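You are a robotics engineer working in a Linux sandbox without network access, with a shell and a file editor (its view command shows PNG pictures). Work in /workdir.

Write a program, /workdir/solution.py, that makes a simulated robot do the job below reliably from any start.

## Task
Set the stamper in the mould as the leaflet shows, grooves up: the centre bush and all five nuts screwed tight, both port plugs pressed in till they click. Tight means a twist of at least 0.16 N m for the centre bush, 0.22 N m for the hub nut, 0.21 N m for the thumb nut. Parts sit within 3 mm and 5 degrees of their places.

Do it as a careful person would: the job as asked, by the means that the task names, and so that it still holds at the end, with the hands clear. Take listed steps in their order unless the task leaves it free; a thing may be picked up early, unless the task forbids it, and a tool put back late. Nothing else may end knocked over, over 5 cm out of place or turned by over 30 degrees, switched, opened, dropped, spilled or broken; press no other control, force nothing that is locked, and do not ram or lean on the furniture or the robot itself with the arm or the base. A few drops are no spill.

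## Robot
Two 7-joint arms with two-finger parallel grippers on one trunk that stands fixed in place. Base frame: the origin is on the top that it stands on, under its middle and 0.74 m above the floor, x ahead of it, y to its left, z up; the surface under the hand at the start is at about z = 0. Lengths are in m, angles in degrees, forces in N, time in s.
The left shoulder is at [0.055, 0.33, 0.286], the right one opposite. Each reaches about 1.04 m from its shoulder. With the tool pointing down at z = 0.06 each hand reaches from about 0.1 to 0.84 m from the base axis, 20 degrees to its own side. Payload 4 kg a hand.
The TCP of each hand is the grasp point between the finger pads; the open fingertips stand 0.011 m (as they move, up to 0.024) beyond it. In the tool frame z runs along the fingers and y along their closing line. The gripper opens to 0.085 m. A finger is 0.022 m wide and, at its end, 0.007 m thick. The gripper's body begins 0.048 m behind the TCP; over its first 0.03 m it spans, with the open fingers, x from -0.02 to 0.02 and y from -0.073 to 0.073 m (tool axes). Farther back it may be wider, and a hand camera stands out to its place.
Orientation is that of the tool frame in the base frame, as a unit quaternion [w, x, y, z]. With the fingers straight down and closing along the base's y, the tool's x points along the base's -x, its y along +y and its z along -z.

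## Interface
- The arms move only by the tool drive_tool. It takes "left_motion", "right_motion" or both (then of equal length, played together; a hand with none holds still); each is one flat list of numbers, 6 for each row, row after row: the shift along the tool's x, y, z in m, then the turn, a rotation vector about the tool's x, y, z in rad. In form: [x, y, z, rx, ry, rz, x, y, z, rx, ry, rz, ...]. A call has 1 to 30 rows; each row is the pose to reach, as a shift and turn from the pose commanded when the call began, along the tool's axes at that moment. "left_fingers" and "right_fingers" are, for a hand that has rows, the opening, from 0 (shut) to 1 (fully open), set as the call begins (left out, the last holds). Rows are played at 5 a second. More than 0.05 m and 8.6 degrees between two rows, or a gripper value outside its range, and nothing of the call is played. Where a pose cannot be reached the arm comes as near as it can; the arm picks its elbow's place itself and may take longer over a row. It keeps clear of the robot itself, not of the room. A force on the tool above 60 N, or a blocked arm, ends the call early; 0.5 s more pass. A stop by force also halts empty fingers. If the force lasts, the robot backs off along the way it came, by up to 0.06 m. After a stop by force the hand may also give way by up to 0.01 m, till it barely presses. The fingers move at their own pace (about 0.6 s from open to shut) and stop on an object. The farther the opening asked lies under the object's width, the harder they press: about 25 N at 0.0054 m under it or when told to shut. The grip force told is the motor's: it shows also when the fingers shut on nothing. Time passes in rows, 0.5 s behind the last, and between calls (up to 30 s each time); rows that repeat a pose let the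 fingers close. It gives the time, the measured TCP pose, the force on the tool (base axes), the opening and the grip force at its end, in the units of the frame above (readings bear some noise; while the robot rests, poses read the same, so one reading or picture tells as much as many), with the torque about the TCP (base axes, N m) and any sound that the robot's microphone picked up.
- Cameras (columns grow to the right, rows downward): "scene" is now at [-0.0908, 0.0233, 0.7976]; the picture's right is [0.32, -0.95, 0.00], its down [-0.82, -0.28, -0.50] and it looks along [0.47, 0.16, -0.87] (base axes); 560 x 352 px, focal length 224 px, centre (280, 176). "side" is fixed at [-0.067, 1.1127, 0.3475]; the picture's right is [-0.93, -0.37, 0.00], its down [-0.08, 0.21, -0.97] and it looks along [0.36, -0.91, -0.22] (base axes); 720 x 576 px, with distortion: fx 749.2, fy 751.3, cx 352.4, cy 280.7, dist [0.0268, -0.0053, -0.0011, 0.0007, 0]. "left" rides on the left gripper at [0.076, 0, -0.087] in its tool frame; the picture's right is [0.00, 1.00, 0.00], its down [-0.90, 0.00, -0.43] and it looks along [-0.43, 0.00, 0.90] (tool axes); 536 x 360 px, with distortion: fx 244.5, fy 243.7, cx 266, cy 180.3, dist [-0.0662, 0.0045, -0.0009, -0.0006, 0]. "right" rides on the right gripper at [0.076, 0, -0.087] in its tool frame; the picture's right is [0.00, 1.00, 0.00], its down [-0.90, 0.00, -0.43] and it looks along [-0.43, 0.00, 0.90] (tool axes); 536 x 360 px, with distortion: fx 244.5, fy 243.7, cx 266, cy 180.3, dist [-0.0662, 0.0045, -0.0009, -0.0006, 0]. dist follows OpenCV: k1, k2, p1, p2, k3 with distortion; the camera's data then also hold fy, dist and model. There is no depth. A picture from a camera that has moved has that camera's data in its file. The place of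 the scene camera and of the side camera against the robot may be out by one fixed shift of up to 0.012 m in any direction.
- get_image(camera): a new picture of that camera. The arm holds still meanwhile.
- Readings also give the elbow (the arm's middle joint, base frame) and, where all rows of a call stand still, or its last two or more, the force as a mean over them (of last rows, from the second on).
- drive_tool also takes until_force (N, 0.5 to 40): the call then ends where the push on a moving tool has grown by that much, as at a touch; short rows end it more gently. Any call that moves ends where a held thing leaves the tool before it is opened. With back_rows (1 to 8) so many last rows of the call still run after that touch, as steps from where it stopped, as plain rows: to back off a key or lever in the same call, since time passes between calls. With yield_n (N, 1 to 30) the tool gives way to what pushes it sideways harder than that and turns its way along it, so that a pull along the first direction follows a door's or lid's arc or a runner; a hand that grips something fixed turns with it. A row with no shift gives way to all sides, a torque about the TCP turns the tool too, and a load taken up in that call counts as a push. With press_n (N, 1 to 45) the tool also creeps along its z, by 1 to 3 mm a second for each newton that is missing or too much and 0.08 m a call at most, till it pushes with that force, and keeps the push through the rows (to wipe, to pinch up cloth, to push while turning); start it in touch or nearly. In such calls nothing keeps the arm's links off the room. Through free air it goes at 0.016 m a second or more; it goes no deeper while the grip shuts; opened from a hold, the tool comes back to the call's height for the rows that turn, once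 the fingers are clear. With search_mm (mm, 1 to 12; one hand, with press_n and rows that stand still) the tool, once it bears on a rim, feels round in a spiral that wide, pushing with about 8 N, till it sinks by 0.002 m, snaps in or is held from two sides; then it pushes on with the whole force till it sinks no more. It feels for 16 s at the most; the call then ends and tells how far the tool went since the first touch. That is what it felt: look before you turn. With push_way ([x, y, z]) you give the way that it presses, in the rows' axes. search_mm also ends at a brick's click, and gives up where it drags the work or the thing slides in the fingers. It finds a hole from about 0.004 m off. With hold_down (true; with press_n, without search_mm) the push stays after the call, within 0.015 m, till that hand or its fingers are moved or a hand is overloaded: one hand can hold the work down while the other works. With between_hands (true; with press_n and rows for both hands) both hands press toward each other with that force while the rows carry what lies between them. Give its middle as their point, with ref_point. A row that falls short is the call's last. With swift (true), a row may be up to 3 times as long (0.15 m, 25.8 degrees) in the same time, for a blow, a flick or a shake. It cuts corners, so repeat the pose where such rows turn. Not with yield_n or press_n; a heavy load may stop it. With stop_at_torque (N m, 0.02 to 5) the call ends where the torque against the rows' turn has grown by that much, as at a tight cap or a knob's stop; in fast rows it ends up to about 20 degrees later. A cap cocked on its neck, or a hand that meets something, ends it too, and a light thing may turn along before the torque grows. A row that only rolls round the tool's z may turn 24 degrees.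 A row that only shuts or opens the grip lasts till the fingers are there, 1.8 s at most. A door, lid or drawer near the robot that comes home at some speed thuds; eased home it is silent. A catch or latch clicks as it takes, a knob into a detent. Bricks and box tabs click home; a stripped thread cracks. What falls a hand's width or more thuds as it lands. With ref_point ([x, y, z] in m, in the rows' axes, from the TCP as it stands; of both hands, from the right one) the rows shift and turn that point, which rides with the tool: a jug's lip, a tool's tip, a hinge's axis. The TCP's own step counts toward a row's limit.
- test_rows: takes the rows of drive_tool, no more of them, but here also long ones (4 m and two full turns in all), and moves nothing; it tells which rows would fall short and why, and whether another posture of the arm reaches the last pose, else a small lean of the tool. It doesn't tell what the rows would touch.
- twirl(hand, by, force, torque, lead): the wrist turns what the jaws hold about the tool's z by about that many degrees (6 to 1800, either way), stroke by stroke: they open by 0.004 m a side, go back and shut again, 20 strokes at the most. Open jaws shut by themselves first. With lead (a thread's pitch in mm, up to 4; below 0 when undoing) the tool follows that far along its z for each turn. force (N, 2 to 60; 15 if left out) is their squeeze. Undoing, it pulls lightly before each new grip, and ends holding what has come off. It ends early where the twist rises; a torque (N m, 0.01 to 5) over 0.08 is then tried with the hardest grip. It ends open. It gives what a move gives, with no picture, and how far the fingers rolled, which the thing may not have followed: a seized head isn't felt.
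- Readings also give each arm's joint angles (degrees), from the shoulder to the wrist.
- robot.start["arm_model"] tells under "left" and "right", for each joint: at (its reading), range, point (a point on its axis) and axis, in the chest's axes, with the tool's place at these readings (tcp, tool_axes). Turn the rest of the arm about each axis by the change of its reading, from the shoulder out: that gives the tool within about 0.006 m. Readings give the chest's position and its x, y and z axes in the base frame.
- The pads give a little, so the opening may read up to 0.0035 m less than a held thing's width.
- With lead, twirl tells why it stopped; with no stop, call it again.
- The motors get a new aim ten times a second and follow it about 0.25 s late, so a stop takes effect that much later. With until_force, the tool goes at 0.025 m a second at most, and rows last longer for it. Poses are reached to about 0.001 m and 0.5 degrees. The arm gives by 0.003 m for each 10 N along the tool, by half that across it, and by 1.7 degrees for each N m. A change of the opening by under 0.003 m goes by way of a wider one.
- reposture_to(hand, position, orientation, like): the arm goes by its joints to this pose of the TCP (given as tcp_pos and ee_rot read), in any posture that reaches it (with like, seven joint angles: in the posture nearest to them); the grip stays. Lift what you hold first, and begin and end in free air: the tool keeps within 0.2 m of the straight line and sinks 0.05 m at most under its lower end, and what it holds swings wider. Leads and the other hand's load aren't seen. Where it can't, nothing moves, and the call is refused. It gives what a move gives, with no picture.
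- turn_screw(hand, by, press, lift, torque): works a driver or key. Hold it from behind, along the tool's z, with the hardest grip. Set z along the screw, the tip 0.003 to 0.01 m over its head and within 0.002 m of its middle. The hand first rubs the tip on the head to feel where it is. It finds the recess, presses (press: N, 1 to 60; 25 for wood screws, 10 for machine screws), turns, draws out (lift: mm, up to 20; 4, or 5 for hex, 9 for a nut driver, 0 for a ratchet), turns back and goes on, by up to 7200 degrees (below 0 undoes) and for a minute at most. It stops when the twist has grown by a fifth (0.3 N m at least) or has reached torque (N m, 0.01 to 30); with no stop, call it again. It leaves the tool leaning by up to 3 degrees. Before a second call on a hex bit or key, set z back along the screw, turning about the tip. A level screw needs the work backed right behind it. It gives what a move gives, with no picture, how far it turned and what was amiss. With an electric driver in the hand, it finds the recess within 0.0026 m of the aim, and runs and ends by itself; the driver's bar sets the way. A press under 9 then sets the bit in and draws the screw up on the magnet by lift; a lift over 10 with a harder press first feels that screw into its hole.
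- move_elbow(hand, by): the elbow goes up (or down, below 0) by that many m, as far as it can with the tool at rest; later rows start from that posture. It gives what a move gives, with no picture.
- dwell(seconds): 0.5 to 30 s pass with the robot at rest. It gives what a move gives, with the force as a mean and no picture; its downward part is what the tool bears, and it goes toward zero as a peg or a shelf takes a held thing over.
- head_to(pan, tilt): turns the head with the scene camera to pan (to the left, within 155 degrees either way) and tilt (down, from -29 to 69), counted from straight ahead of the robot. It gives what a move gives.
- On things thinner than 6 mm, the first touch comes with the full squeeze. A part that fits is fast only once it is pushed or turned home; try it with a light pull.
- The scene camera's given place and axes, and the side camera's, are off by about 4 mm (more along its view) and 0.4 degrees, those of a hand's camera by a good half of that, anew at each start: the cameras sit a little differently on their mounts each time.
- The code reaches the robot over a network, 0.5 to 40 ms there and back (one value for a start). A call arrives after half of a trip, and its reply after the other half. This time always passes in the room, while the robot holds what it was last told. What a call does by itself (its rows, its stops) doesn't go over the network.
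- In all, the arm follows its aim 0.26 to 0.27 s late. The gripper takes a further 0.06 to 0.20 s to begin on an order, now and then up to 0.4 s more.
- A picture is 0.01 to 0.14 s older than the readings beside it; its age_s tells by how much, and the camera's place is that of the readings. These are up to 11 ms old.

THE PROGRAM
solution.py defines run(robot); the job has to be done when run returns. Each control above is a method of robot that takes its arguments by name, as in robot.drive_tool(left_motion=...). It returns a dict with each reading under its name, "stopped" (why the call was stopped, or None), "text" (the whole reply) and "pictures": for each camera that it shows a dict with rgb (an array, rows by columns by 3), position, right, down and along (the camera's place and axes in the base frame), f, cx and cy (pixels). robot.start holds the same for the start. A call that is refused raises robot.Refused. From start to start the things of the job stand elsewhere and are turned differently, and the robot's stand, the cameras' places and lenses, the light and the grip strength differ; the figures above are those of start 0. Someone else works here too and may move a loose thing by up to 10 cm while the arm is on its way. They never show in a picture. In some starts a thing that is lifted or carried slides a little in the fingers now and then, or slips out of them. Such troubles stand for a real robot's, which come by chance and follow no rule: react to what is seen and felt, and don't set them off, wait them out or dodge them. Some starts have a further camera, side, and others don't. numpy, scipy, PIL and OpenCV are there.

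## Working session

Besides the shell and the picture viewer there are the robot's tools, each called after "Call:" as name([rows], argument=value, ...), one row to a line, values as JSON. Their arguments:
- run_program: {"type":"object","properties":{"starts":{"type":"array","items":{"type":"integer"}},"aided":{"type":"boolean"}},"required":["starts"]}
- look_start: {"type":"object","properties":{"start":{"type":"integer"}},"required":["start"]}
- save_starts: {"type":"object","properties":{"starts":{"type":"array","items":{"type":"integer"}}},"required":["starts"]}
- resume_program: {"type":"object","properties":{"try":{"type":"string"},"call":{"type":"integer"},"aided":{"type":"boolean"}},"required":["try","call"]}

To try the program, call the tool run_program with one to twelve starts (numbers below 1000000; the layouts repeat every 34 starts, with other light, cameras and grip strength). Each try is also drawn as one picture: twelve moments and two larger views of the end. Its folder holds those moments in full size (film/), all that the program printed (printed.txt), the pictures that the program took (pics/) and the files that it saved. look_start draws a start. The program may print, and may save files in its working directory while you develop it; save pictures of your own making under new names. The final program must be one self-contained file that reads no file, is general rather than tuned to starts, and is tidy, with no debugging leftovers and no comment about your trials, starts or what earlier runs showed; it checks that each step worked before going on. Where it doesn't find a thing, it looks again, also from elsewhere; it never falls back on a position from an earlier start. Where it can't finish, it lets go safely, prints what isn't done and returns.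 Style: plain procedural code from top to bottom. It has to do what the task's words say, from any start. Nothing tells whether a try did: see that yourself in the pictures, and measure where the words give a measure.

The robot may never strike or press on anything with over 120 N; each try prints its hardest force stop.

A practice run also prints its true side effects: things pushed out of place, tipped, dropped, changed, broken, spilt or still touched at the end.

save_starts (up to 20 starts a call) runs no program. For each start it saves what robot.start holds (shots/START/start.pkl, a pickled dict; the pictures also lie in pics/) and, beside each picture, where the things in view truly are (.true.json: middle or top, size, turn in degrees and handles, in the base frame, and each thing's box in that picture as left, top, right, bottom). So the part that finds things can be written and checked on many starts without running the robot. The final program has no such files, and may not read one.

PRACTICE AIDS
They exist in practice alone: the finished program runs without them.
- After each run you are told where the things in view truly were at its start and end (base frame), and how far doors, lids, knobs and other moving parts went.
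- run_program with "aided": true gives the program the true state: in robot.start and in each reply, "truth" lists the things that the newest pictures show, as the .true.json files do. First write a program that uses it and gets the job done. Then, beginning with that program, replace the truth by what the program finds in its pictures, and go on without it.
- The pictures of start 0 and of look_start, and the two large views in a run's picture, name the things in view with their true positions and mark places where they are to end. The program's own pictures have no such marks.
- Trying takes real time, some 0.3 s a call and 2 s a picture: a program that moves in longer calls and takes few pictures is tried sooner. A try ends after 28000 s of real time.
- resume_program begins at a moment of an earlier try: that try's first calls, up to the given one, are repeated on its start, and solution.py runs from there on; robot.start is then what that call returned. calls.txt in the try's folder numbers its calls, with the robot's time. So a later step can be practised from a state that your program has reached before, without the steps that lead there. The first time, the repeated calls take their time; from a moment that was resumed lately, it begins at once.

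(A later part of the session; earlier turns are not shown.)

```bash
cd /workdir; cat src/1_models.py src/2_motion.py
```

```text
"""Sets a stamper in its mould, step by step as the leaflet shows.

Lengths are in m and angles in degrees. A pose is a 4 x 4 matrix in the base frame; a thing's own
frame has its origin in the middle of its foot and z up.
"""
import functools
import itertools

import cv2
import numpy as np
from scipy.spatial.transform import Rotation

MM = 0.001
HANDS = ('left', 'right')
SIDE = {'left': 1, 'right': -1}
OTHER = {'left': 'right', 'right': 'left'}

# The robot
UPPER_ARM, FOREARM, WRIST_TO_TCP = 0.421, 0.314, 0.3095
FULL_GAP, PAD_HALF_WIDTH, PAD_LENGTH = 0.085, 0.011, 0.0375
CAMERA_MOUNT = np.array([[0, -0.90266, -0.43035, 0.0756],
                         [1, 0, 0, 0],
                         [0, -0.43035, 0.90266, -0.0869],
                         [0, 0, 0, 1]])

# The mould and the two trays, in their own frames (mm)
PLATE_TOP, PLATEN_TOP, STUD_TOP, TRAY_TOP = 28, 58, 82, 26
STUDS = [(82, 82), (-82, -82), (82, -82), (-82, 82)]
PILLAR_HOLES = [(85, 135), (85, -135)]
PORTS = {'red': (-45, 135), 'blue': (-45, -135)}
TRAY_SLOTS = {
    'sleeve tray': [('sleeve', x, 25, TRAY_TOP) for x in (-100, -50, 0, 50)]
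                   + [('pin', -20, -25, 4), ('pillar', 100, -25, 8), ('pillar', 40, -25, 8)],
    'nut tray': [('thumb nut', x, 25, TRAY_TOP) for x in (100, 50, 0, -50)]}

# The parts (mm). profile: (radius, height) from foot to top; bore: radius of the hole along the
# axis; width: between the pads; zone: the heights between which the pads may lie. levels: the
# foot's height in the mould where it meets the rim of its seat, where it is let go, and at home.
# thread: its lead, and the twist (N m) that counts as tight.
PLUG = dict(profile=[(4.3, 0), (4.3, 14), (11, 14), (11, 34)], bore=0, width=22, zone=(17, 34),
            levels=(28, 18, 14))
PARTS = {
    'bush': dict(profile=[(14.8, 0), (14.8, 30), (10.8, 30), (10.8, 54)], bore=4, colour='brass',
                 width=21.5, zone=(33, 54), levels=(58, 33, 28), thread=(1.5, 0.16)),
    'stamper': dict(profile=[(100, 0), (100, 1), (18, 1), (18, 13)], bore=12, colour='steel',
                    width=36, zone=(3.5, 13), levels=(82, 58, 58)),
    'hub nut': dict(profile=[(20, 0), (20, 14)], bore=12, colour='black',
                    width=40, zone=(3, 14), levels=(82, 76, 71), thread=(1.5, 0.22)),
    'pin': dict(profile=[(2, 0), (3.5, 3), (3.5, 73), (2, 76)], bore=0, colour='glint',
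                width=7, zone=(50, 73), levels=(85, 41, 28)),
    'sleeve': dict(profile=[(9, 0), (9, 31)], bore=5, colour='black',
                   width=18, zone=(12, 31), levels=(82, 28, 28)),
    'ring': dict(profile=[(106, 0), (106, 12)], bore=88, colour='orange',
                 width=41.5, zone=(2.5, 12), levels=(82, 59, 59)),
    'thumb nut': dict(profile=[(8.5, 0), (8.5, 5), (14, 5), (14, 16)], bore=4.5, colour='brass',
                      width=27.5, zone=(3, 16), levels=(83, 79, 71), thread=(1.25, 0.21)),
    'pillar': dict(profile=[(6.5, 0), (6.5, 18), (11, 18), (11, 87), (8, 90)], bore=0, colour='gleam',
                   width=22, zone=(45, 86), levels=(28, 10, 10)),
    'red plug': dict(PLUG, colour='red'),
    'blue plug': dict(PLUG, colour='blue')}
RODS, WIDE = ('pin', 'pillar'), ('stamper', 'ring')
TWO_WAY = ('hub nut', 'pin', 'sleeve')  # both their ends are alike

# The leaflet's steps in their order: a part and its place in the mould
STEPS = ([(kind, (0, 0)) for kind in ('bush', 'stamper', 'hub nut', 'pin')]
         + [('sleeve', stud) for stud in STUDS] + [('ring', (0, 0))]
         + [('thumb nut', stud) for stud in STUDS] + [('pillar', hole) for hole in PILLAR_HOLES]
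         + [(f'{colour} plug', port) for colour, port in PORTS.items()])

# How well a thing must match a picture to be believed, and to be worth a thought
GOOD_MATCH, FAIR_MATCH = 0.57, 0.35

# What the program knows as it goes: the robot, its last readings, both hands and the things found.
state = {}


# ---------------------------------------------------------------------------------------------
# Poses and shapes
# ---------------------------------------------------------------------------------------------

def shift(x=0.0, y=0.0, z=0.0):
    """A pure shift; arrays give a stack of poses."""
    x, y, z = np.broadcast_arrays(x, y, z)
    pose = np.tile(np.eye(4), x.shape + (1, 1))
    pose[..., 0, 3], pose[..., 1, 3], pose[..., 2, 3] = x, y, z
    return pose


def turn(axis, angle):
    """A pure turn about 'x', 'y' or 'z'; an array gives a stack of poses."""
    i, j = {'x': (1, 2), 'y': (2, 0), 'z': (0, 1)}[axis]
    pose = np.tile(np.eye(4), np.shape(angle) + (1, 1))
    pose[..., i, i] = pose[..., j, j] = cos(angle)
    pose[..., j, i], pose[..., i, j] = sin(angle), -sin(angle)
    return pose


def sin(angle):
    return np.sin(np.radians(angle))


def cos(angle):
    return np.cos(np.radians(angle))


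def angle_of(y, x):
    return np.degrees(np.arctan2(y, x))


def wrap(angle):
    return (angle + 180) % 360 - 180


def length(vectors):
    return np.sqrt(dot(vectors, vectors))


def unit(vectors):
    return vectors / (length(vectors)[..., None] + 1e-12)


def dot(a, b):
    return np.einsum('...i,...i', a, b)


def inverse(pose):
    return np.linalg.inv(pose)


def rotated(pose, vectors):
    return vectors @ np.swapaxes(pose[..., :3, :3], -1, -2)


def placed(pose, points):
    """Points given in a frame (or in each of a stack of frames), in the frame around it."""
    return rotated(pose, np.atleast_2d(points)) + pose[..., None, :3, 3]


def nudge(step):
    """The pose for a shift (m) and a rotation vector (rad), six numbers in all."""
    pose = shift(*step.T[:3])
    pose[..., :3, :3] = Rotation.from_rotvec(step[..., 3:]).as_matrix()
    return pose


def tilt_of(pose):
    return np.degrees(np.arccos(np.clip(pose[..., 2, 2], -1, 1)))


def yaw_of(pose):
    return angle_of(pose[..., 1, 0], pose[..., 0, 0])


def angle_between(a, b):
    trace = (a[..., :3, :3] * b[..., :3, :3]).sum((-1, -2))
    return np.degrees(np.arccos(np.clip((trace - 1) / 2, -1, 1)))


def attitude(azimuth, lean=0.0, roll=0.0):
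    """A tool that points down, its camera toward azimuth; lean swings the camera upward."""
    return turn('z', azimuth) @ turn('x', roll) @ turn('y', -np.asarray(lean)) @ turn('x', 180)


def grid(*axes):
    return [values.ravel() for values in np.meshgrid(*axes, indexing='ij')]


def circle(x, y, z, radius, count=16):
    """Points of a level circle given in mm, each with its tangent: count x 6, in m."""
    a = np.arange(count) * 360 / count
    points = np.c_[x + radius * cos(a), y + radius * sin(a), np.full(count, z)] * MM
    return np.c_[points, -sin(a), cos(a), np.zeros(count)]


def line(start, end, count):
    """Points of a straight line given in mm, each with its tangent."""
    start, way = np.array(start, float), np.subtract(end, start)
    points = start + way * (np.arange(count)[:, None] + 0.5) / count
    return np.c_[points * MM, np.tile(unit(way), (count, 1))]


def rectangle(half_x, half_y, z, pitch):
    corners = [(half_x, half_y, z), (-half_x, half_y, z), (-half_x, -half_y, z), (half_x, -half_y, z)]
    return np.vstack([line(corners[i - 1], corners[i], int(2 * (half_x if i % 2 else half_y) / pitch))
                      for i in range(4)])


def drum(x, y, radius, low, high):
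    count = 12 if radius < 30 else 32
    return np.vstack([circle(x, y, z, radius, count)[:, :3] for z in (low, high)])


def block(xs, ys, zs):
    return np.column_stack(grid(xs, ys, zs)) * MM


def height_of(kind):
    return PARTS[kind]['profile'][-1][1] * MM


def radius_of(kind):
    return max(radius for radius, _ in PARTS[kind]['profile']) * MM


def is_lying(kind, pose):
    return 20 < tilt_of(pose) < 160 and kind not in WIDE


def middle_of(thing):
    return placed(thing['pose'], [0, 0, height_of(thing['kind']) / 2])[0]


def top_of(thing):
    return placed(thing['pose'], np.vstack(pieces(thing['kind'])))[:, 2].max()


@functools.lru_cache
def pieces(kind):
    """A thing's body as convex pieces, each given by its corner points."""
    if kind == 'mould':
        return ([block((-120, 120), (-160, 160), (0, PLATE_TOP)), drum(0, 0, 86, 0, PLATEN_TOP)]
                + [drum(x, y, 4, 0, STUD_TOP) for x, y in STUDS])
    if kind in TRAY_SLOTS:
        pegs = [drum(x, y, 2.5, 0, TRAY_TOP + 6) for _, x, y, z in TRAY_SLOTS[kind] if z == TRAY_TOP]
        return [block((-130, 130), (-52, 52), (0, TRAY_TOP))] + pegs
    if kind == 'stamper stand':
        return [drum(0, 0, 60, 0, 8), drum(0, 0, 45, 0, 44), drum(0, 0, 10, 0, 51)]
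    if kind == 'ring stand':
        return [block((-20, 20), (-54, 54), (0, 8))] + [block((-100, 100), (y, y + 16), (0, 25)) for y in (-70, 54)]
    if kind == 'ring':
        band = np.stack([circle(0, 0, z, r, 32)[:, :3] for r in (88, 106) for z in (0, 12)], 1)
        return ([np.vstack([band[i - 1], band[i]]) for i in range(32)]
                + [drum(x, y, 13.5, 0, 12) for x, y in STUDS])
    profile = PARTS[kind]['profile']
    return [np.vstack([drum(0, 0, r0, z0, z0), drum(0, 0, r1, z1, z1)])
            for (r0, z0), (r1, z1) in zip(profile, profile[1:]) if z1 > z0]


def fingertip(gap):
    """How far the fingertips stand beyond the TCP at this opening."""
    return np.sqrt(0.0575 ** 2 - (gap / 2 - 0.0057) ** 2) - 0.0331


@functools.lru_cache
def hand_pieces(gap):
    """The hand as convex pieces in the tool frame, each given by points over its skin."""
    tip, pad = fingertip(gap) / MM, gap / 2 / MM
    # Each piece runs between two sections (z, half of x, least y, most y) and has that many layers.
    finger = [((tip, 11, pad, pad + 7.5), (tip - 38, 11, pad, pad + 7.5), 6),
              ((tip - 6, 7, pad + 7, pad + 9), (tip - 38, 8, pad + 7, pad + 19), 5),
              ((tip - 37, 14, pad, pad + 20), (tip - 52, 19, pad, pad + 32), 3),
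              ((tip - 52, 19, pad, pad + 32), (-85, 20, 8, 70), 4)]
    body = [((-50, 20, 0, 30), (-85, 30, 0, 40), 2),
            ((-85, 42, 0, 42), (-350, 44, 0, 44), 12)]
    result = []
    for first, last, layers in finger + body:
        points = np.vstack([block(np.linspace(-x, x, 4), (y0, y1), z)
                            for z, x, y0, y1 in np.linspace(first, last, layers)])
        result += [points, points * [1, -1, 1]]
    return result + [block((45, 70, 98), (-25, 0, 25), (-78, -100, -125))]


# ---------------------------------------------------------------------------------------------
# What the arms can reach, and what is in their way
# ---------------------------------------------------------------------------------------------

MAP_CELL, MAP_CORNER, MAP_SHAPE = 0.002, np.array([-0.2, -1.1]), (1100, 600)


def relief(margins, *without, keep_out=True):
    """Height maps of the bench with all things known but those given, one for each margin around them.

    For moving they also hold the zones to keep out of; for seeing, the robot's own feet.
    """
    bodies = [placed(thing['pose'], piece) for thing in state['things']
              if thing['pose'] is not None and id(thing) not in map(id, without) for piece in pieces(thing['kind'])]
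    if keep_out and state['mould']['pose'] is not None:
        # Behind the mould the leaflet leans back toward a wall; beside the mat stand other benches.
        around = [block((170 + 12 * i, 600), (-360, 280), (0, 30 * i + 30)) for i in range(10)]
        around += [block((290, 900), (-1500, 1500), (0, 2000))]
        around += [block((-400, 600), (side * 680, side * 1500), (0, 190)) for side in (1, -1)]
        bodies += [placed(state['mould']['pose'], piece) for piece in around]
    if not keep_out:
        bodies += [drum(*state[hand]['shoulder'][:2] / MM, 48, 0, 300) for hand in HANDS] + [drum(0, 0, 55, 0, 110)]
    heights = np.zeros(MAP_SHAPE, np.float32)
    for body in sorted(bodies, key=lambda points: points[:, 2].max()):
        corners = np.round((body[:, :2] - MAP_CORNER) / MAP_CELL).astype(np.int32)
        cv2.fillConvexPoly(heights, cv2.convexHull(corners), float(body[:, 2].max()))
    sizes = [2 * round(margin / MAP_CELL) + 1 for margin in margins]
    return [cv2.dilate(heights, cv2.getStructuringElement(cv2.MORPH_ELLIPSE, (n, n))) for n in sizes]


def height_at(heights, points):
    cells = np.round((points[..., :2] - MAP_CORNER) / MAP_CELL).astype(int)
    return heights[cells[..., 1].clip(0, MAP_SHAPE[0] - 1), cells[..., 0].clip(0, MAP_SHAPE[1] - 1)]


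def headroom(heights, poses, points):
    """For each pose, how far the lowest of the points that ride with it stays over the relief."""
    points = placed(poses, points)
    return (points[..., 2] - height_at(heights, points)).min(-1)


def to_polar(hand, poses):
    """Poses as the wrist's distance and bearing from the shoulder, height, twist, lean and roll."""
    wrist = poses[..., :3, 3] - WRIST_TO_TCP * poses[..., :3, 2] - state[hand]['shoulder']
    bearing = angle_of(wrist[..., 1], wrist[..., 0])
    azimuth = angle_of(poses[..., 0, 1], -poses[..., 1, 1])
    return np.stack([length(wrist[..., :2]), bearing, poses[..., 2, 3], wrap(azimuth - bearing),
                     angle_of(poses[..., 2, 0], -poses[..., 2, 2]),
                     -np.degrees(np.arcsin(poses[..., 2, 1]))], -1)


def from_polar(hand, polar):
    distance, bearing, z, twist, lean, roll = np.moveaxis(np.asarray(polar, float), -1, 0)
    poses = attitude(bearing + twist, lean, roll)
    wrist = state[hand]['shoulder'][:2] + np.stack([distance * cos(bearing), distance * sin(bearing)], -1)
    poses[..., :2, 3] = wrist + WRIST_TO_TCP * poses[..., :2, 2]
    poses[..., 2, 3] = z
    return poses


def posture(hand, poses):
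    """With the elbow up: how many degrees the joints keep from their ends, and the elbow's place."""
    along, across = poses[:, :3, 2], poses[:, :3, 0]
    wrist = poses[:, :3, 3] - WRIST_TO_TCP * along - state[hand]['shoulder']
    out, up = unit(wrist * [1, 1, 0]), np.array([0, 0, 1.0])
    fold = (length(wrist) ** 2 - UPPER_ARM ** 2 - FOREARM ** 2) / (2 * UPPER_ARM * FOREARM)
    j4 = np.degrees(np.arccos(fold.clip(-1, 1)))
    j2 = (angle_of(length(wrist[:, :2]), wrist[:, 2])
          - angle_of(FOREARM * sin(j4), UPPER_ARM + FOREARM * cos(j4)))
    forearm = sin(j2 + j4)[:, None] * out + cos(j2 + j4)[:, None] * up
    sideways = np.cross(up, out)
    j5 = angle_of(dot(along, sideways), dot(along, np.cross(sideways, forearm)))
    j6 = np.degrees(np.arccos(dot(along, forearm).clip(-1, 1)))
    j7 = angle_of(dot(across, np.cross(along, forearm)), dot(across, forearm))
    _, bearing, _, twist, _, _ = to_polar(hand, poses).T
    slack = np.min([100 + SIDE[hand] * bearing, 143 - j4, j4 - 18, 100 - abs(j5), 113 - j6, j6 - 12,
                    160 - abs(j7), 170 - abs(twist)], 0)
    return slack, state[hand]['shoulder'] + UPPER_ARM * (sin(j2)[:, None] * out + cos(j2)[:, None] * up)


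def distance_to_rod(points, start, end):
    way = np.subtract(end, start)
    share = (dot(points - start, way) / dot(way, way)).clip(0, 1)
    return length(points - start - share[..., None] * way)


def body_clearance(hand, poses, points, elbows):
    """For each pose, how far the points that ride with the tool keep from the robot itself."""
    points = placed(poses, points)
    rods = [(state[h]['shoulder'] * [1, 1, 0], state[h]['shoulder'], 0.05) for h in HANDS]
    rods += [(state[hand]['shoulder'], elbows[:, None], 0.05),
             ((0, 0, 0), (0, 0, 0.05), 0.055), ((0, 0, 0.09), (0.07, 0, 0.09), 0.03),
             ((0, 0, 0.1), (-0.1, 0, 0.8), 0.03)]
    return np.min([distance_to_rod(points, a, b).min(-1) - radius for a, b, radius in rods], 0)


def strain(hand, poses, gaps, maps):
    """How awkward each pose of the tool is: infinite where it cannot or must not be taken."""
    slack, elbows = posture(hand, poses)
    points = np.vstack([piece for gap in gaps for piece in hand_pieces(gap)])
    cost = np.where((slack > 0) & (tilt_of(poses) > 85), np.maximum(0, 1 - slack / 15), np.inf)
    cost += ((180 - tilt_of(poses)) / 45) ** 4 + (to_polar(hand, poses)[:, 3] / 140) ** 4
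    for heights, price in zip(maps, (np.inf, 3, 1)):
        able = np.isfinite(cost)
        cost[able] += np.where(headroom(heights, poses[able], points) > 0.0005, 0, price)
    able = np.isfinite(cost)
    clearance = body_clearance(hand, poses[able], points[::3], elbows[able])
    cost[able] += np.where(clearance > 0.003, 6 * np.maximum(0, 1 - clearance / 0.06) ** 2, np.inf)
    return cost


def effort(hand, poses, start=None):
    """A small cost for the way from the start (or from where the hand is) to each pose."""
    change = abs(to_polar(hand, poses) - to_polar(hand, state[hand]['pose'] if start is None else start))
    return change[..., 1] / 100 + change[..., 3] / 200


def row_marks(path):
    """How many full rows it takes to each pose of a path."""
    rows = np.maximum(length(np.diff(path[:, :3, 3], axis=0)) / 0.044, angle_between(path[:-1], path[1:]) / 8)
    return np.r_[0, np.cumsum(rows + 1e-6)]


def in_rows(path, pace):
    """Rows along a path of poses at that share of full speed, easing in and out."""
    marks = row_marks(path) / pace
    shares = np.r_[0.5, np.ones(max(0, int(np.ceil(marks[-1] - 1.15)))), 0.5, 0.15]
    at = np.interp(np.cumsum(shares) / shares.sum() * marks[-1], marks, np.arange(len(path)))
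    before = np.minimum(at.astype(int), len(path) - 2)
    return np.array([between(path[i], path[i + 1], t - i) for i, t in zip(before, at)])


def between(start, end, share):
    spin = Rotation.from_matrix(start[:3, :3].T @ end[:3, :3]).as_rotvec()
    pose = start @ nudge(np.r_[0, 0, 0, share * spin])
    pose[:3, 3] += share * (end[:3, 3] - start[:3, 3])
    return pose


def riders(gap, load):
    """Points of the hand and of what it holds, in the tool frame."""
    points = np.vstack(hand_pieces(gap))[::2]
    if load is None:
        return points
    body = np.vstack(pieces(load['kind']))
    body[:, 2] -= 0.2 * length(body[:, :2])  # a wide part may tip in the fingers
    return np.vstack([points, placed(load['in hand'], body)])


def routes(hand, start, goal, gap, load, choosy=True):
    """Rows of the ways from start to goal that swing about the shoulder and pass over everything, shortest first.

    If choosy, only those that keep within the arm's reach and well clear of the robot itself.
    """
    points = riders(gap, load)
    heights, = relief([0.014], load)
    first, last = to_polar(hand, start), to_polar(hand, goal)
    share = np.linspace(0, 1, 61)[:, None]
    bulge = np.minimum(1, 4 * np.minimum(share, 1 - share))[:, 0]
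    found = []
    for distance in (None, 0.3, 0.42, 0.55):
        polar = first + (last - first) * share
        if distance:
            polar[:, 3:] = (first + (last - first) * (2 * share - 0.5).clip(0, 1))[:, 3:]
            polar[:, 0] += bulge * (distance - polar[:, 0])
        path = from_polar(hand, polar)
        needed, marks = path[:, 2, 3] + 0.015 - headroom(heights, path, points), row_marks(path)
        needed = np.where(abs(marks - marks[:, None]) < 0.8, needed, 0).max(1).clip(path[:, 2, 3])
        path[:, 2, 3] = np.minimum(np.maximum.accumulate(needed), np.maximum.accumulate(needed[::-1])[::-1])
        path = np.concatenate([[start], path, [goal]])
        slack, elbows = posture(hand, path)
        clearance = body_clearance(hand, path, points, elbows)
        easy = slack.min() >= min(-3, slack[0] - 1) and clearance.min() >= min(0.03, *clearance[[0, -1]] - 0.004)
        if easy or not choosy:
            found.append(in_rows(path, 0.4 if load and load['kind'] in WIDE else 1))
    return sorted(found, key=len)


# ---------------------------------------------------------------------------------------------
# Moving
# ---------------------------------------------------------------------------------------------

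def reading(hand, name):
    return np.array(state['readings'][f'{hand}_{name}'], float)[()]


def position_of(hand):
    return reading(hand, 'tcp_pos') - state[hand]['bias']


def as_rows(hand, poses):
    """The rows that take a hand through the poses, from the pose commanded now."""
    steps = inverse(state[hand]['pose']) @ np.asarray(poses)
    return np.c_[steps[:, :3, 3], Rotation.from_matrix(steps[:, :3, :3]).as_rotvec()]


def motion(hand, rows):
    return {f'{hand}_motion': rows.round(6).ravel().tolist()}


def camera_pose(picture):
    pose = shift(*picture['position'])
    pose[:3, :3] = np.column_stack([picture['right'], picture['down'], picture['along']])
    return pose


def tool_pose(picture):
    """The tool's pose, from the place of its camera."""
    pose = camera_pose(picture) @ inverse(CAMERA_MOUNT)
    pose[:3, :3] = Rotation.from_matrix(pose[:3, :3]).as_matrix()
    return pose


def take_over_pose(hand, doubt):
    """Takes the measured pose as the commanded one, which it is to within the doubt."""
    state[hand]['pose'] = tool_pose(state['robot'].get_image(camera=hand)['pictures'][hand])
    state[hand]['variance'] = doubt ** 2


def drive(hand, poses, gap=None, **options):
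    """Plays the poses as rows. Gives why the call ended early, or None."""
    arm, poses = state[hand], np.asarray(poses)
    if gap is not None:
        arm['gap'] = gap
        options[f'{hand}_fingers'] = float(gap / FULL_GAP)
    for part in np.array_split(poses, -(-len(poses) // 30)):
        track = np.concatenate([[arm['pose']], part])
        reply = state['readings'] = state['robot'].drive_tool(**motion(hand, as_rows(hand, part)), **options)
        state['clicks'] += any(word in str(reply.get('heard')) for word in ('snap', 'click'))
        stop = reply['stopped'] or ('out of reach' if 'out of reach' in reply['text'] else None)
        arm['pose'] = part[-1].copy()
        if stop and "row's line" in stop:
            arm['pose'][2, 3] = position_of(hand)[2] - 0.0003 * reading(hand, 'wrist_force')[2]
        elif stop or 'press_n' in options:
            take_over_pose(hand, 0.0003 if stop else 0.002)
            arm['pose'][2, 3] -= 0 if stop else 0.00035 * reading(hand, 'wrist_force')[2]
        else:
            # The tool rests scattered about the commanded pose, the more so the faster it came.
            steps = length(np.diff(track[:, :3, 3], axis=0))
            arm['variance'] += (0.0015 * steps.sum()) ** 2
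            if steps.sum() > 0.003 and length(reading(hand, 'wrist_force')) < 5:
                scatter = 0.0005 if steps[-3:].max() < 0.0035 else 0.0013
                gain = arm['variance'] / (arm['variance'] + scatter ** 2)
                arm['pose'][:3, 3] += gain * (position_of(hand) - arm['pose'][:3, 3])
                arm['variance'] *= 1 - gain
        if stop:
            return stop
    return None


def glide(hand, goal, step=0.02, **options):
    """Goes straight to the goal in even rows."""
    start = state[hand]['pose']
    count = int(max(length(goal[:3, 3] - start[:3, 3]) / step, angle_between(start, goal) / 6)) + 1
    return drive(hand, [between(start, goal, (i + 1) / count) for i in range(count)], **options)


def above(pose, by):
    return shift(z=by) @ pose


def downward(hand):
    return (-state[hand]['pose'][2, :3]).tolist()


def rise(hand, by, **options):
    return glide(hand, above(state[hand]['pose'], by), 0.012, **options)


def lower(hand, goal, step=0.012, **options):
    """Comes down on the goal from right above it, the last few millimetres slowly."""
    way = max(0, state[hand]['pose'][2, 3] - goal[2, 3])
    heights = np.r_[np.arange(0, min(way, 0.006), min(step, 0.002)), np.arange(0.006, way, step), way]
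    return drive(hand, above(goal, heights[::-1]), **options)


def set_fingers(hand, gap):
    """Opens or shuts the fingers, and gives the opening that they come to."""
    drive(hand, [state[hand]['pose']], gap)
    return float(reading(hand, 'finger_gap'))


def holds(hand):
    part = state[hand]['load']
    return part is not None and abs(reading(hand, 'finger_gap') - part['gaps'][0]) < 0.004


def playable(hand, *legs):
    """Whether the robot says that it can take the hand along these legs from where it is."""
    rows = as_rows(hand, [pose for leg in legs for pose in leg[::-max(3, -(-len(leg) // 12))][::-1]])
    # The test takes turns at face value: they have to run on past half a turn, and end before a full one.
    for i in range(1, len(rows)):
        onward = rows[i, 3:] - 2 * np.pi * unit(rows[i, 3:])
        if length(onward - rows[i - 1, 3:]) < length(rows[i, 3:] - rows[i - 1, 3:]):
            rows[i, 3:] = onward
    rows = rows[np.maximum.accumulate(length(rows[:, 3:])) < 5.2]
    try:
        reply = state['robot'].test_rows(**motion(hand, rows))
    except state['robot'].Refused:
        return False
    return f'{hand} hand would fall short' not in reply


def straighten(hand):
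    """Brings the elbow, which wanders off to one side as the hand swings and turns, back over the arm."""
    arm = state[hand]
    _, elbows = posture(hand, arm['pose'][None])
    if abs(reading(hand, 'joint angles')[2]) < 40 and length(elbows[0] - reading(hand, 'elbow')) < 0.15:
        return
    room = headroom(relief([0.04], arm['load'])[0], arm['pose'], riders(FULL_GAP, arm['load']))
    if room < 0.05:
        rise(hand, min(0.05 - room, 0.12))
    _, bearing, _, twist, _, _ = -SIDE[hand] * to_polar(hand, arm['pose'])
    try:
        state['readings'] = state['robot'].reposture_to(
            hand=hand, position=(arm['pose'][:3, 3] + arm['bias']).tolist(), like=[bearing, 25, 0, 90, 0, 65, twist],
            orientation=np.roll(Rotation.from_matrix(arm['pose'][:3, :3]).as_quat(), 1).tolist())
        take_over_pose(hand, 0.001)
    except state['robot'].Refused:
        pass


def travel(hand, goal, gap=None, then=()):
    """Takes the hand through the air to the goal, if it can go on from there along the legs in `then`."""
    arm = state[hand]
    straighten(hand)
    for rows in routes(hand, arm['pose'], goal, max(gap or 0, reading(hand, 'finger_gap')), arm['load']):
        if not state[OTHER[hand]]['parked']:
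            park(OTHER[hand])
        if playable(hand, rows, *then):
            arm['parked'] = False
            return drive(hand, rows, gap) is None
        if then and playable(hand, rows):
            break
    return False


def unwind(hand):
    """Rolls the wrist back toward the middle of its range."""
    roll = -SIDE[hand] * reading(hand, 'joint angles')[6]
    if abs(roll) > 80:
        drive(hand, state[hand]['pose'] @ turn('z', np.sign(roll) * np.arange(20, abs(roll) - 40, 20)))


def park(hand):
    """Swings an arm out to its own side, clear of the bench and of the other arm."""
    arm = state[hand]
    goal = from_polar(hand, [0.42, 100 * SIDE[hand], 0.25, 0, 0, 0])
    for attempt in range(5):
        straighten(hand)
        for rows in routes(hand, arm['pose'], goal, reading(hand, 'finger_gap'), arm['load'], choosy=not attempt):
            if playable(hand, rows):
                arm['parked'] = drive(hand, rows) is None
                break
        if arm['parked']:
            return
        rise(hand, 0.04)
        unwind(hand)
        polar = to_polar(hand, arm['pose'])
        polar[:2] += np.clip([0.42, 0] - polar[:2], [-0.03, -15], [0.03, 15])
        glide(hand, from_polar(hand, polar), until_force=10)
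    raise RuntimeError(f'the {hand} arm cannot be moved out of the way')


def go_to_best(hands, poses, cost, gaps, maps, over):
    """Takes one of the hands so far over the handiest of the poses. Gives that hand and pose, or None twice.

    An empty hand opens to the widest of the gaps on its way.
    """
    costs = cost + np.array([strain(hand, poses, gaps, maps) + effort(hand, poses) + 2 * state[hand]['parked']
                             for hand in hands])
    for _ in range(12):
        which, best = np.unravel_index(np.argmin(costs), costs.shape)
        hand, pose = hands[which], poses[best]
        if np.isinf(costs[which, best]) or state[hand]['load'] and not holds(hand):
            break
        if travel(hand, above(pose, over), None if state[hand]['load'] else max(gaps), then=[[pose]]):
            return hand, pose
        costs[which] += 3 * (angle_between(poses, pose) < 35)
        costs[which, best] = np.inf
    return None, None
```

```bash
cd /workdir; cat src/3_vision.py
```

```text
# ---------------------------------------------------------------------------------------------
# Pictures
# ---------------------------------------------------------------------------------------------

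def ramp(values, zero, one):
    return np.clip((values - zero) / (one - zero), 0, 1)


def colour_maps(smooth):
    """How much each pixel looks like each material. The green mat gives the colour balance."""
    level = np.log(smooth + 6)
    red, green, blue = np.moveaxis(level, 2, 0)
    on_mat = (green - red > 0.08) & (green > blue) & (smooth[..., 1] > 50)
    mat = np.median(level[on_mat], 0) if on_mat.mean() > 0.02 else np.log([94, 113, 96])
    red, green, blue = np.moveaxis(level - mat, 2, 0)
    warm, cool, light = red - green - 0.21, blue - green - 0.1, np.max([red, green, blue], 0)
    hue, chroma = angle_of(cool, warm), np.hypot(warm, cool)
    maps = {'mat': ramp(warm, -0.07, -0.13) * ramp(cool, 0.12, 0.04) * ramp(light, -1.3, -0.9),
            'red': ramp(chroma, 0.3, 0.5) * ramp(abs(hue), 30, 20),
            'blue': ramp(chroma, 0.3, 0.45) * ramp(abs(hue - 128), 42, 30),
            'orange': ramp(chroma, 0.3, 0.45) * ramp(abs(hue + 40), 21, 14),
            'brass': ramp(chroma, 0.25, 0.4) * ramp(abs(hue + 72), 22, 14)}
    grey = (1 - maps['mat']) * ramp(chroma, 0.45, 0.3)
    maps.update(black=grey * ramp(light, 0.2, -0.4), pale=grey * ramp(light, 0.05, 0.35),
                steel=grey * ramp(light, -0.8, -0.4))
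    for name, width in (('glint', 11), ('gleam', 23)):  # a highlight narrower than so many pixels
        highlight = cv2.morphologyEx(green, cv2.MORPH_TOPHAT, np.ones((width, width)))
        maps[name] = ramp(cv2.dilate(highlight, np.ones((3, 3))), 0.004 * width, 0.015 * width)
    return maps


def edge_map(smooth):
    """At each pixel a complex number: how clear an edge is there (0 to 1), at twice its normal's angle."""
    level = np.sqrt(smooth + 6)
    slopes = cv2.Scharr(level, -1, 1, 0, scale=1 / 32) + 1j * cv2.Scharr(level, -1, 0, 1, scale=1 / 32)
    strength = (abs(slopes) ** 2).sum(-1)
    floor = 3 * np.median(strength) + 0.5 * cv2.GaussianBlur(strength, (0, 0), 3) + 0.005
    return (slopes ** 2).sum(-1) / (strength + floor)


def make_view(picture, pose):
    """A picture with its camera's pose and the maps that things are matched against."""
    smooth = cv2.GaussianBlur(picture['rgb'].astype(np.float32), (0, 0), 0.7)
    view = dict(picture=picture, pose=pose, smooth=smooth, maps=colour_maps(smooth), edges=edge_map(smooth))
    view['free'] = np.pad(np.ones(np.subtract(smooth.shape[:2], 6), np.uint8), 3)
    return view


def hand_view(hand, picture, gap):
    view = make_view(picture, camera_pose(picture) @ state[hand]['camera error'])
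    view['tool'] = tool_pose(picture)
    for piece in hand_pieces(gap)[:8] + [block((-20, 20), (-30, 30), (-50, -70))]:
        corners = project(view, placed(view['tool'], piece[piece[:, 2] > -0.076]))
        cv2.fillConvexPoly(view['free'], cv2.convexHull(corners.round().astype(np.int32)), 0)
    view['free'] = cv2.erode(view['free'], np.ones((5, 5), np.uint8))
    return view


def snap(hand):
    picture = state['robot'].get_image(camera=hand)['pictures'][hand]
    return hand_view(hand, picture, reading(hand, 'finger_gap'))


def project(view, points):
    """Pixels of points in the base frame."""
    picture = view['picture']
    seen = (points - view['pose'][:3, 3]) @ view['pose'][:3, :3]
    depth = np.maximum(seen[..., 2], 0.5 * length(seen[..., :2]) + 1e-6)
    x, y = seen[..., 0] / depth, seen[..., 1] / depth
    k1, k2, p1, p2 = picture.get('dist', np.zeros(4))[:4]
    square = x * x + y * y
    gain = 1 + square * (k1 + square * k2)
    x, y = (x * gain + 2 * p1 * x * y + p2 * (square + 2 * x * x),
            y * gain + 2 * p2 * x * y + p1 * (square + 2 * y * y))
    return np.stack([picture['f'] * x + picture['cx'], picture.get('fy', picture['f']) * y + picture['cy']], -1)


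def sample(image, pixels):
    pixels = (pixels + 0.5).astype(int)
    return image[pixels[..., 1].clip(0, image.shape[0] - 1), pixels[..., 0].clip(0, image.shape[1] - 1)]


# ---------------------------------------------------------------------------------------------
# How the things look: their edges, and places on and beside them whose colour is known
# ---------------------------------------------------------------------------------------------

def covered(kind, eye, points, grow, behind_too=False):
    """Whether a round part, grown by so many mm, lies between the eye and each point."""
    hit = np.zeros(len(points), bool)
    way = points - eye + 1e-9
    profile = PARTS[kind]['profile']
    for (r0, z0), (r1, z1) in zip(profile, profile[1:]):
        if z1 - z0 > max(0, -2 * grow):
            ends = (np.array([[z0 - grow], [z1 + grow]]) * MM - eye[2]) / way[:, 2]
            near, far = ends.min(0).clip(0), ends.max(0).clip(None, np.inf if behind_too else 1)
            share = (-(way[:, :2] @ eye[:2]) / dot(way[:, :2], way[:, :2])).clip(near, far)
            hit |= (near < far) & (length(eye[:2] + share[:, None] * way[:, :2]) < (min(r0, r1) + grow) * MM)
    return hit


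def outline(kind, eye):
    """The edges of a thing that show from the eye, as points with tangents, in its own frame."""
    if kind == 'mould':
        edges = [rectangle(120, 160, PLATE_TOP, 12)]
        edges += [circle(x, y, PLATE_TOP, r, n) for x, y in PORTS.values() for r, n in ((16, 24), (4.7, 10))]
        edges += [circle(x, y, PLATE_TOP, 7.5) for x, y in PILLAR_HOLES]
        if not any(thing['kind'] == 'stamper' and thing['done'] for thing in state['things']):
            edges += [circle(0, 0, PLATEN_TOP, 86, 48), circle(0, 0, PLATEN_TOP, 15.6)]
        return np.vstack(edges)
    if kind in TRAY_SLOTS:
        return rectangle(130, 52, TRAY_TOP, 6)
    if kind == 'ring':
        outer = circle(0, 0, 12, 106, 96)
        lugs = np.vstack([circle(x, y, 12, 13.5, 24) for x, y in STUDS])
        return np.vstack([outer[abs(abs(outer[:, 0]) - abs(outer[:, 1])) > 0.02], circle(0, 0, 12, 88, 72),
                          lugs[length(lugs[:, :2]) > 0.109]] + [circle(x, y, 12, 5.2, 12) for x, y in STUDS])
    profile, bore = PARTS[kind]['profile'], PARTS[kind]['bore']
    edges = [circle(0, 0, z, r, int(np.clip(2 * r, 8, 72))) for r, z in profile]
    if bore:
        edges += [circle(0, 0, z, bore, 16) for z in (0, profile[-1][1])]
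    for (r0, z0), (r1, z1) in zip(profile, profile[1:]):
        if z1 - z0 >= 5 and length(eye[:2]) > r0 * MM:
            spread = np.degrees(np.arccos(r0 * MM / length(eye[:2])))
            for a in angle_of(eye[1], eye[0]) + np.array([spread, -spread]):
                edges.append(line((r0 * cos(a), r0 * sin(a), z0), (r1 * cos(a), r1 * sin(a), z1),
                                  int((z1 - z0) / 4)))
    edges = np.vstack(edges)
    return edges[~covered(kind, eye, edges[:, :3], -0.05)]


@functools.lru_cache
def innards(kind):
    """Points well within a round part."""
    profile = PARTS[kind]['profile']
    return np.vstack([circle(0, 0, z, 0.75 * r0, 6)[:, :3] for (r0, z0), (_, z1) in zip(profile, profile[1:])
                      for z in np.arange(z0 + 2, z1 - 1, max(4, (z1 - z0) / 9))])


def streaks(kind):
    """Lengthwise streaks within a rod, as points with tangents, and the same past both its ends."""
    within = np.c_[innards(kind), np.tile([0, 0, 1], (len(innards(kind)), 1))]
    past, half = within.copy(), height_of(kind) / 2
    past[:, 2] = half + 0.6 * (within[:, 2] - half) + np.sign(within[:, 2] - half) * (half + 0.003)
    return within, past


def probes(kind, eye):
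    """Groups of points in a thing's frame: (points, material, weight). The weights add up to 1 at best."""
    if kind == 'mould':
        return ([(circle(x, y, PLATE_TOP, 10, 8), colour, 0.25) for colour, (x, y) in PORTS.items()]
                + [(rectangle(110, 150, PLATE_TOP, 30), 'mat', -0.5), (rectangle(135, 175, 14, 30), 'mat', 0.5)])
    if kind in TRAY_SLOTS:
        part, *_ = TRAY_SLOTS[kind][0]
        row = np.vstack([circle(x, y, z + 14, 5, 4) for _, x, y, z in TRAY_SLOTS[kind][:4]])
        return [(rectangle(124, 46, TRAY_TOP, 18), 'pale', 0.5), (rectangle(138, 60, TRAY_TOP, 18), 'pale', -0.5),
                (rectangle(138, 60, 14, 30), 'mat', 0.2), (row, PARTS[part]['colour'], 0.3)]
    if kind == 'ring':
        return [(circle(0, 0, 10, 97, 32), 'orange', 0.6),
                (np.vstack([circle(x * 1.04, y * 1.04, 10, 6, 4) for x, y in STUDS]), 'orange', 0.4)]
    if kind == 'stamper':
        return [(circle(0, 0, 1, 93, 32), 'mat', -1), (circle(0, 0, 1, 107, 32), 'mat', 0.6),
                (circle(0, 0, 1, 65, 16), 'steel', 0.4)]
    colour = PARTS[kind]['colour']
    if kind in RODS:
        return [(line((0, 0, 4), (0, 0, height_of(kind) / MM - 4), 18), colour, 1)]
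    middle = np.array([0, 0, height_of(kind) / 2])
    across = unit(np.cross(eye - middle, [1e-3, 0, 1]))
    upward = unit(np.cross(across, eye - middle))
    a, b = grid(*[np.arange(-0.06, 0.06, 0.004)] * 2)
    points = middle + a[:, None] * across + b[:, None] * upward
    beside = points[covered(kind, eye, points, 5, True) & ~covered(kind, eye, points, 1.5, True)]
    return [(innards(kind), colour, 1), (beside, colour, -1)]


# ---------------------------------------------------------------------------------------------
# Matching things to pictures
# ---------------------------------------------------------------------------------------------

def scenery(*without):
    """What may bear or hide a thing: the relief with and without the wide parts, which overhang."""
    wide = [thing for thing in state['things'] if thing['kind'] in WIDE]
    return relief([0], *without, keep_out=False) + relief([0], *without, *wide, keep_out=False)


def blocked(scene, points):
    under_top, under_floor = [height_at(heights, points) - points[..., 2] for heights in scene]
    return (under_floor > 0.001) | (abs(under_top - 0.004) < 0.003)


def model_of(thing):
    """A thing as it is matched: its kind, and the scenery round it."""
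    return thing['kind'], scenery(thing)


def eye_in(view, pose):
    return placed(inverse(pose), view['pose'][:3, 3])[0]


def in_sight(view, scene, points):
    """Whether the scenery leaves the line of sight to each point clear."""
    rays = points[:, None] + unit(view['pose'][:3, 3] - points)[:, None] * np.arange(0.003, 0.12, 0.004)[:, None]
    return ~blocked(scene, rays).any(1)


def unhidden(view, scene, pose, points):
    return points[in_sight(view, scene, placed(pose, points[:, :3]))]


def edges_shown(view, model, pose):
    return unhidden(view, model[1], pose, outline(model[0], eye_in(view, pose)))


def edge_pixels(view, pose, edges):
    """Where the edges lie in the base frame and in the picture, and their normals in the picture."""
    points = placed(pose, edges[:, :3])
    pixels = project(view, points)
    tangents = unit(project(view, points + 1e-4 * rotated(pose, edges[:, 3:])) - pixels)
    return points, pixels, tangents[..., ::-1] * [1, -1]


def colour_score(views, model, poses, typical):
    """For each of a stack of poses near the typical one, how well the colours fit the thing there."""
    score = 0
    for same in zip(*[probes(model[0], eye_in(view, typical)) for view in views]):
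        total = count = 0
        for view, (points, colour, weight) in zip(views, same):
            shown = unhidden(view, model[1], typical, points) if weight == 1 else points
            pixels = project(view, placed(poses, shown[:, :3]))
            free = sample(view['free'], pixels)
            total += weight * (sample(view['maps'][colour], pixels) * free).sum(-1) / max(len(shown), 6)
            count += free.sum(-1) / max(len(shown), 6)
        score += total / np.maximum(count, 0.6)
    return score


def edge_score(views, model, poses, typical, lines=None):
    """For each of a stack of poses near the typical one, how well the thing's edges, or other lines, show there."""
    total = count = 0
    for view in views:
        edges = edges_shown(view, model, typical) if lines is None else unhidden(view, model[1], typical, lines)
        _, pixels, normals = edge_pixels(view, poses, edges)
        free = sample(view['free'], pixels)
        total += ((sample(view['edges'], pixels) * (normals @ [1, -1j]) ** 2).real * free).sum(-1)
        count += free.sum(-1)
    return total / (count + 6)


def likeness(views, model, poses, typical):
    """Polished steel has no colour of its own; lying, it shines in streaks that run its length and no farther."""
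    kind, edges = model[0], edge_score(views, model, poses, typical)
    if kind not in RODS:
        return 0.7 * edges + 0.3 * colour_score(views, model, poses, typical)
    if not is_lying(kind, typical):
        return edges
    within, past = [edge_score(views, model, poses, typical, lines) for lines in streaks(kind)]
    shine = np.minimum(1, 0.4 + colour_score(views, model, poses, typical))
    return shine * (0.7 * edges + 0.8 * within - 0.6 * np.maximum(past, 0))


def measure_edges(view, model, pose, reach):
    """Seeks each edge of the thing across itself, so many pixels either way.

    Gives the points found, how their pixels move with them, how far off they are, and how many
    points were in view.
    """
    points, pixels, normals = edge_pixels(view, pose, edges_shown(view, model, pose))
    if not len(points):
        return points, points, np.zeros(0), 0
    steps = np.arange(-reach - 0.5, reach + 0.51, 0.25)
    spots = (pixels[:, None] + normals[:, None] * steps[:, None]).astype(np.float32)
    colours = cv2.remap(view['smooth'], spots[..., 0], spots[..., 1], cv2.INTER_CUBIC)
    slope, steps = length(colours[:, 4:] - colours[:, :-4]), steps[2:-2]
    before, here, after = slope[:, :-2], slope[:, 1:-1], slope[:, 2:]
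    peaks = here * ((here >= before) & (here > after)) * sample(view['free'], spots[:, 3:-3])
    best = np.arange(len(points)), np.argmax(peaks * np.exp(-(steps[1:-1] / reach) ** 2), 1)
    bend = np.minimum(before[best] - 2 * here[best] + after[best], -1e-6)
    offsets = steps[1:-1][best[1]] + 0.125 * (before[best] - after[best]) / bend
    in_view = sample(view['free'], pixels) > 0
    found = in_view & (peaks[best] > 4)
    moves = np.stack([dot(project(view, points + step) - pixels, normals) for step in 1e-5 * np.eye(3)], 1) / 1e-5
    return points[found], moves[found], offsets[found], in_view.sum()


def sensitivity(frame, points, moves):
    """How the edges move in the picture as the points shift along and turn about a frame's axes."""
    return np.c_[moves @ frame[:3, :3], np.cross(points - frame[:3, 3], moves) @ frame[:3, :3]]


def robust_step(matrix, offsets, spread, so_far, scale):
    """The step that best explains the offsets, heedless of strays, given how far it is likely to go."""
    matrix, weights = matrix * spread, 1 / (1 + (offsets / (3 * scale)) ** 2)
    for _ in range(6):
        step = np.linalg.solve((matrix.T * weights) @ matrix + np.eye(len(spread)),
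                               (matrix.T * weights) @ offsets - so_far / (spread + 1e-12))
        weights = 1 / (1 + ((offsets - matrix @ step) / scale) ** 2) ** 2
    return step * spread


def match(views, model, pose, spread, frame=None):
    """Lays a thing on what the pictures show near a pose: by trial first, then edge on edge.

    spread tells how far it may be out, along (mm) and about (degrees) the axes of the frame.
    Gives the pose and how good the match is, from 0 to 1.
    """
    if frame is None:
        frame = shift(*placed(pose, [0, 0, height_of(model[0]) / 2 if model[0] in PARTS else 0])[0])
    spread, start = np.r_[np.multiply(spread[:3], MM), np.radians(spread[3:])], inverse(frame) @ pose
    best = np.zeros((1, 6))
    for width, steps in zip((1, 0.5, 0.25, 0.12), np.random.default_rng(0).standard_normal((4, 400, 6))):
        steps = np.vstack([best, np.resize(best, steps.shape) + width * steps])
        poses = frame @ nudge(steps * spread) @ start
        scores = likeness(views, model, poses, poses[0]) - 0.006 * dot(steps, steps * (spread > 0))
        best = steps[np.argsort(-scores)[:10]]
    total = best[0] * spread
    for reach in (3, 2, 1.5, 1.5):
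        pose = frame @ nudge(total) @ start
        points, moves, offsets, in_view = zip(*[measure_edges(view, model, pose, reach) for view in views])
        matrix, offsets = sensitivity(frame, np.vstack(points), np.vstack(moves)), np.concatenate(offsets)
        step = robust_step(matrix, offsets, spread, total, reach / 2)
        total += step
    pose = frame @ nudge(total) @ start
    fit = (abs(offsets - matrix @ step) < 0.7).sum() / (sum(in_view) + 6)
    return pose, 0.3 * fit + likeness(views, model, pose, pose)


def calibrate(views, model, mould):
    """Finds how a hand's camera sits on its mount, and the mould, from views of it from all round."""
    spread = np.array([20, 20, 0, 0, 0, 50, 5, 5, 5, 8, 8, 8]) * MM
    cameras, start, total = [view['pose'] for view in views], mould, np.zeros(12)
    for reach in (10, 8, 6, 4, 3, 2, 1.5, 1.5):
        found = [measure_edges(view, model, mould, reach) for view in views]
        matrix = np.vstack([np.c_[sensitivity(mould, points, moves), -sensitivity(view['pose'], points, moves)]
                            for view, (points, moves, _, _) in zip(views, found)])
        offsets = np.concatenate([offsets for _, _, offsets, _ in found])
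        step = robust_step(matrix, offsets, spread, total, reach / 2)
        total += step
        mould = start @ nudge(total[:6])
        for view, camera in zip(views, cameras):
            view['pose'] = camera @ nudge(total[6:])
    fit = (abs(offsets - matrix @ step) < 0.7).sum() / max(sum(count for *_, count in found), 200)
    return nudge(total[6:]), mould, fit


def showing(views, scene, points):
    """The views that show some of the points: the most of them and from the nearest first."""
    worth = [(shows(view, scene, points) / length(points - view['pose'][:3, 3])).sum() for view in views]
    return [views[i] for i in np.argsort(worth)[::-1] if worth[i] > 0]


def tiles_of(spots, size, sorts=0):
    """The spots' indices in groups of neighbours of one level and one sort."""
    keys = np.c_[spots / [size, size, 0.005], np.broadcast_to(sorts, len(spots))]
    tiles = np.unique(np.round(keys), axis=0, return_inverse=True)[1].ravel()
    return [np.flatnonzero(tiles == tile) for tile in np.unique(tiles)]


def best_first(found):
    return sorted(found, key=lambda entry: -entry[1])


def shows(view, scene, points, margin=0):
    """Whether each point shows in the view, by so many pixels within its free field."""
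    shown = sample(cv2.erode(view['free'], np.ones((2 * margin + 1,) * 2)), project(view, points)) > 0
    shown[shown] = in_sight(view, scene, points[shown])
    return shown


def coloured(views, scene, points, colour):
    """Whether that colour is at or next to each point in a fair share of the views that show it."""
    hue = count = 0
    for view in views:
        shown = shows(view, scene, points)
        hue += shown * sample(cv2.dilate(view['maps'][colour], np.ones((7, 7))), project(view, points))
        count += shown
    return hue > 0.5 * np.maximum(count, 1.6)


def grain_at(views, scene, points, blur):
    """At each point a complex number: how well the edges round it run one way, at twice that way's yaw."""
    grain = count = 0
    for view in views:
        shown, pixels = shows(view, scene, points), project(view, points)
        real, imaginary = [sample(cv2.GaussianBlur(edges, (0, 0), blur), pixels)
                           for edges in (view['edges'].real, view['edges'].imag)]
        ahead = unit(project(view, points + [MM, 0, 0]) - pixels) @ [1, 1j]
        grain -= shown * (real - 1j * imaginary) * ahead ** 2
        count += shown
    return grain / np.maximum(count, 1.3)


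def sweep_large(views, thing, spots, yaws, spread):
    """The likeliest poses of a large flat thing at the spots, each with its match, best first."""
    model, found = model_of(thing), []
    for tile in tiles_of(spots, 0.12):
        near = showing(views, model[1], spots[tile].mean(0) + circle(0, 0, 30, 110)[:, :3])
        if near:
            poses = np.concatenate(shift(*spots[tile].T) @ turn('z', yaws)[:, None])
            scores = colour_score(near[:3], model, poses, poses[len(tile) // 2])
            found += [(poses[i], scores[i], near[:5]) for i in np.argsort(-scores)[:2]]
    return best_first(match(near, model, pose, spread) for pose, _, near in best_first(found)[:6])


def resting_poses(kind):
    """The ways that a small part can rest with its middle over the origin: upright, upside down, lying."""
    height = height_of(kind)
    lying = shift(z=radius_of(kind)) @ turn('z', np.arange(0, 360, 10 if height > 0.06 else 20)) @ turn('y', 90)
    return np.concatenate([[np.eye(4), shift(z=height) @ turn('y', 180)], lying @ shift(z=-height / 2)])


def laid_on(heights, kind, spots, yaws):
    """Poses of a part that lies that way with its middle over each spot, sloping so as to lie lowest on the relief."""
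    radii, levels = np.multiply(PARTS[kind]['profile'], MM).T
    along = np.linspace(0, height_of(kind), 16)
    keel = np.c_[np.interp(along, levels, radii), 0 * along, along]
    slopes = turn('y', np.arange(45, 136, 5)) @ shift(z=-height_of(kind) / 2)
    poses = (shift(*spots.T[:2]) @ turn('z', yaws))[:, None] @ slopes
    lifts = -headroom(heights, poses, keel)
    best = np.arange(len(spots)), np.argmin(lifts + 0.003 * abs(slopes[:, 2, 2]), 1)
    return above(poses[best], lifts[best])


def seats_of(kind):
    """Where a part of that kind may stand in a hole or on a peg, in the mould and in the trays."""
    seats = [(state['mould'], *place, PARTS[kind]['levels'][1]) for part, place in STEPS if part == kind]
    seats += [(tray, *slot) for tray in state['things'] for part, *slot in TRAY_SLOTS.get(tray['kind'], [])
              if part == kind and tray['pose'] is not None]
    return [thing['pose'] @ shift(*np.multiply(place, MM)) for thing, *place in seats]


def match_resting(views, model, pose):
    """Matches a part that may lie anyhow near the pose, but not sunk into the bench."""
    pose, score = match(views, model, pose, (3, 3, 4, 6, 6, 6))
    if model[0] in TWO_WAY and tilt_of(pose) > 90:
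        pose = pose @ shift(z=height_of(model[0])) @ turn('y', 180)
    return pose, score - ramp(placed(pose, np.vstack(pieces(model[0])))[:, 2].min(), -0.003, -0.02)


def vacant(part, points):
    """Whether each point is clear of the part's twins, and of the places where it was sought by hand in vain."""
    taken = [middle_of(other) for other in state['things']
             if other['kind'] == part['kind'] and other is not part and other['pose'] is not None]
    taken = np.reshape(taken + part['not at'], (-1, 3))
    return (length((points[..., None, :] - taken)[..., :2]) > max(0.015, 1.7 * radius_of(part['kind']))).all(-1)


def likely_poses(views, model, heights, spots):
    """Stacks of like poses in which a small part may rest on the relief at the spots, going by colour or grain."""
    kind, scene = model
    spots = np.c_[spots[:, :2], height_at(heights, spots)]
    levels = min(radius_of(kind), height_of(kind) / 2) + np.arange(0, 0.25 * height_of(kind), 0.007)
    if kind not in RODS:
        spots = spots[np.any([coloured(views, scene, spots + [0, 0, z], PARTS[kind]['colour']) for z in levels], 0)]
        for tile in tiles_of(spots, 0.04):
            yield list(shift(*spots[tile].T) @ resting_poses(kind)[:2, None]) + [
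                laid_on(heights, kind, spots[tile], yaw) for yaw in range(0, 180 if kind in TWO_WAY else 360, 20)]
        return
    for tile in tiles_of(spots, 0.06):
        yield [shift(*spots[tile].T)]
    grains = np.array([grain_at(views, scene, spots + [0, 0, z], 1.5 + 300 * radius_of(kind)) for z in levels])
    grain = np.take_along_axis(grains, abs(grains).argmax(0)[None], 0)[0]
    spots, yaws = spots[abs(grain) > 0.25], np.angle(grain[abs(grain) > 0.25], deg=True) / 2
    for tile in tiles_of(spots, 0.06, yaws / 30):
        yield [laid_on(heights, kind, spots[tile], yaws[tile] + way) for way in (0, 180)[kind in TWO_WAY:]]


def sweep_small(views, part, spots):
    """The likeliest poses of a small part on whatever lies at the spots, each with its match, best first."""
    model = kind, (top, floor) = model_of(part)
    spots, found = spots[vacant(part, spots)], []
    for heights, area in ((floor, spots), (top, spots[height_at(top, spots) > height_at(floor, spots)])):
        for stacks in likely_poses(views, model, heights, area):
            near = showing(views, model[1], placed(stacks[0], [0, 0, height_of(kind) / 2])[:, 0])[:4] or views[:1]
            scores = np.array([likeness(near, model, poses, poses[len(poses) // 2]) for poses in stacks])
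            found += [(stacks[i][scores[i].argmax()], scores[i].max()) for i in np.argsort(-scores.max(1))[:3]]
    seats = [seat for seat in seats_of(kind) if (length(spots[:, :2] - seat[:2, 3]) < 0.004).any()]
    return best_first(match_resting(showing(views, model[1], placed(pose, innards(kind)))[:4] or views, model, pose)
                      for pose in [pose for pose, _ in best_first(found)[:10]] + seats)
```

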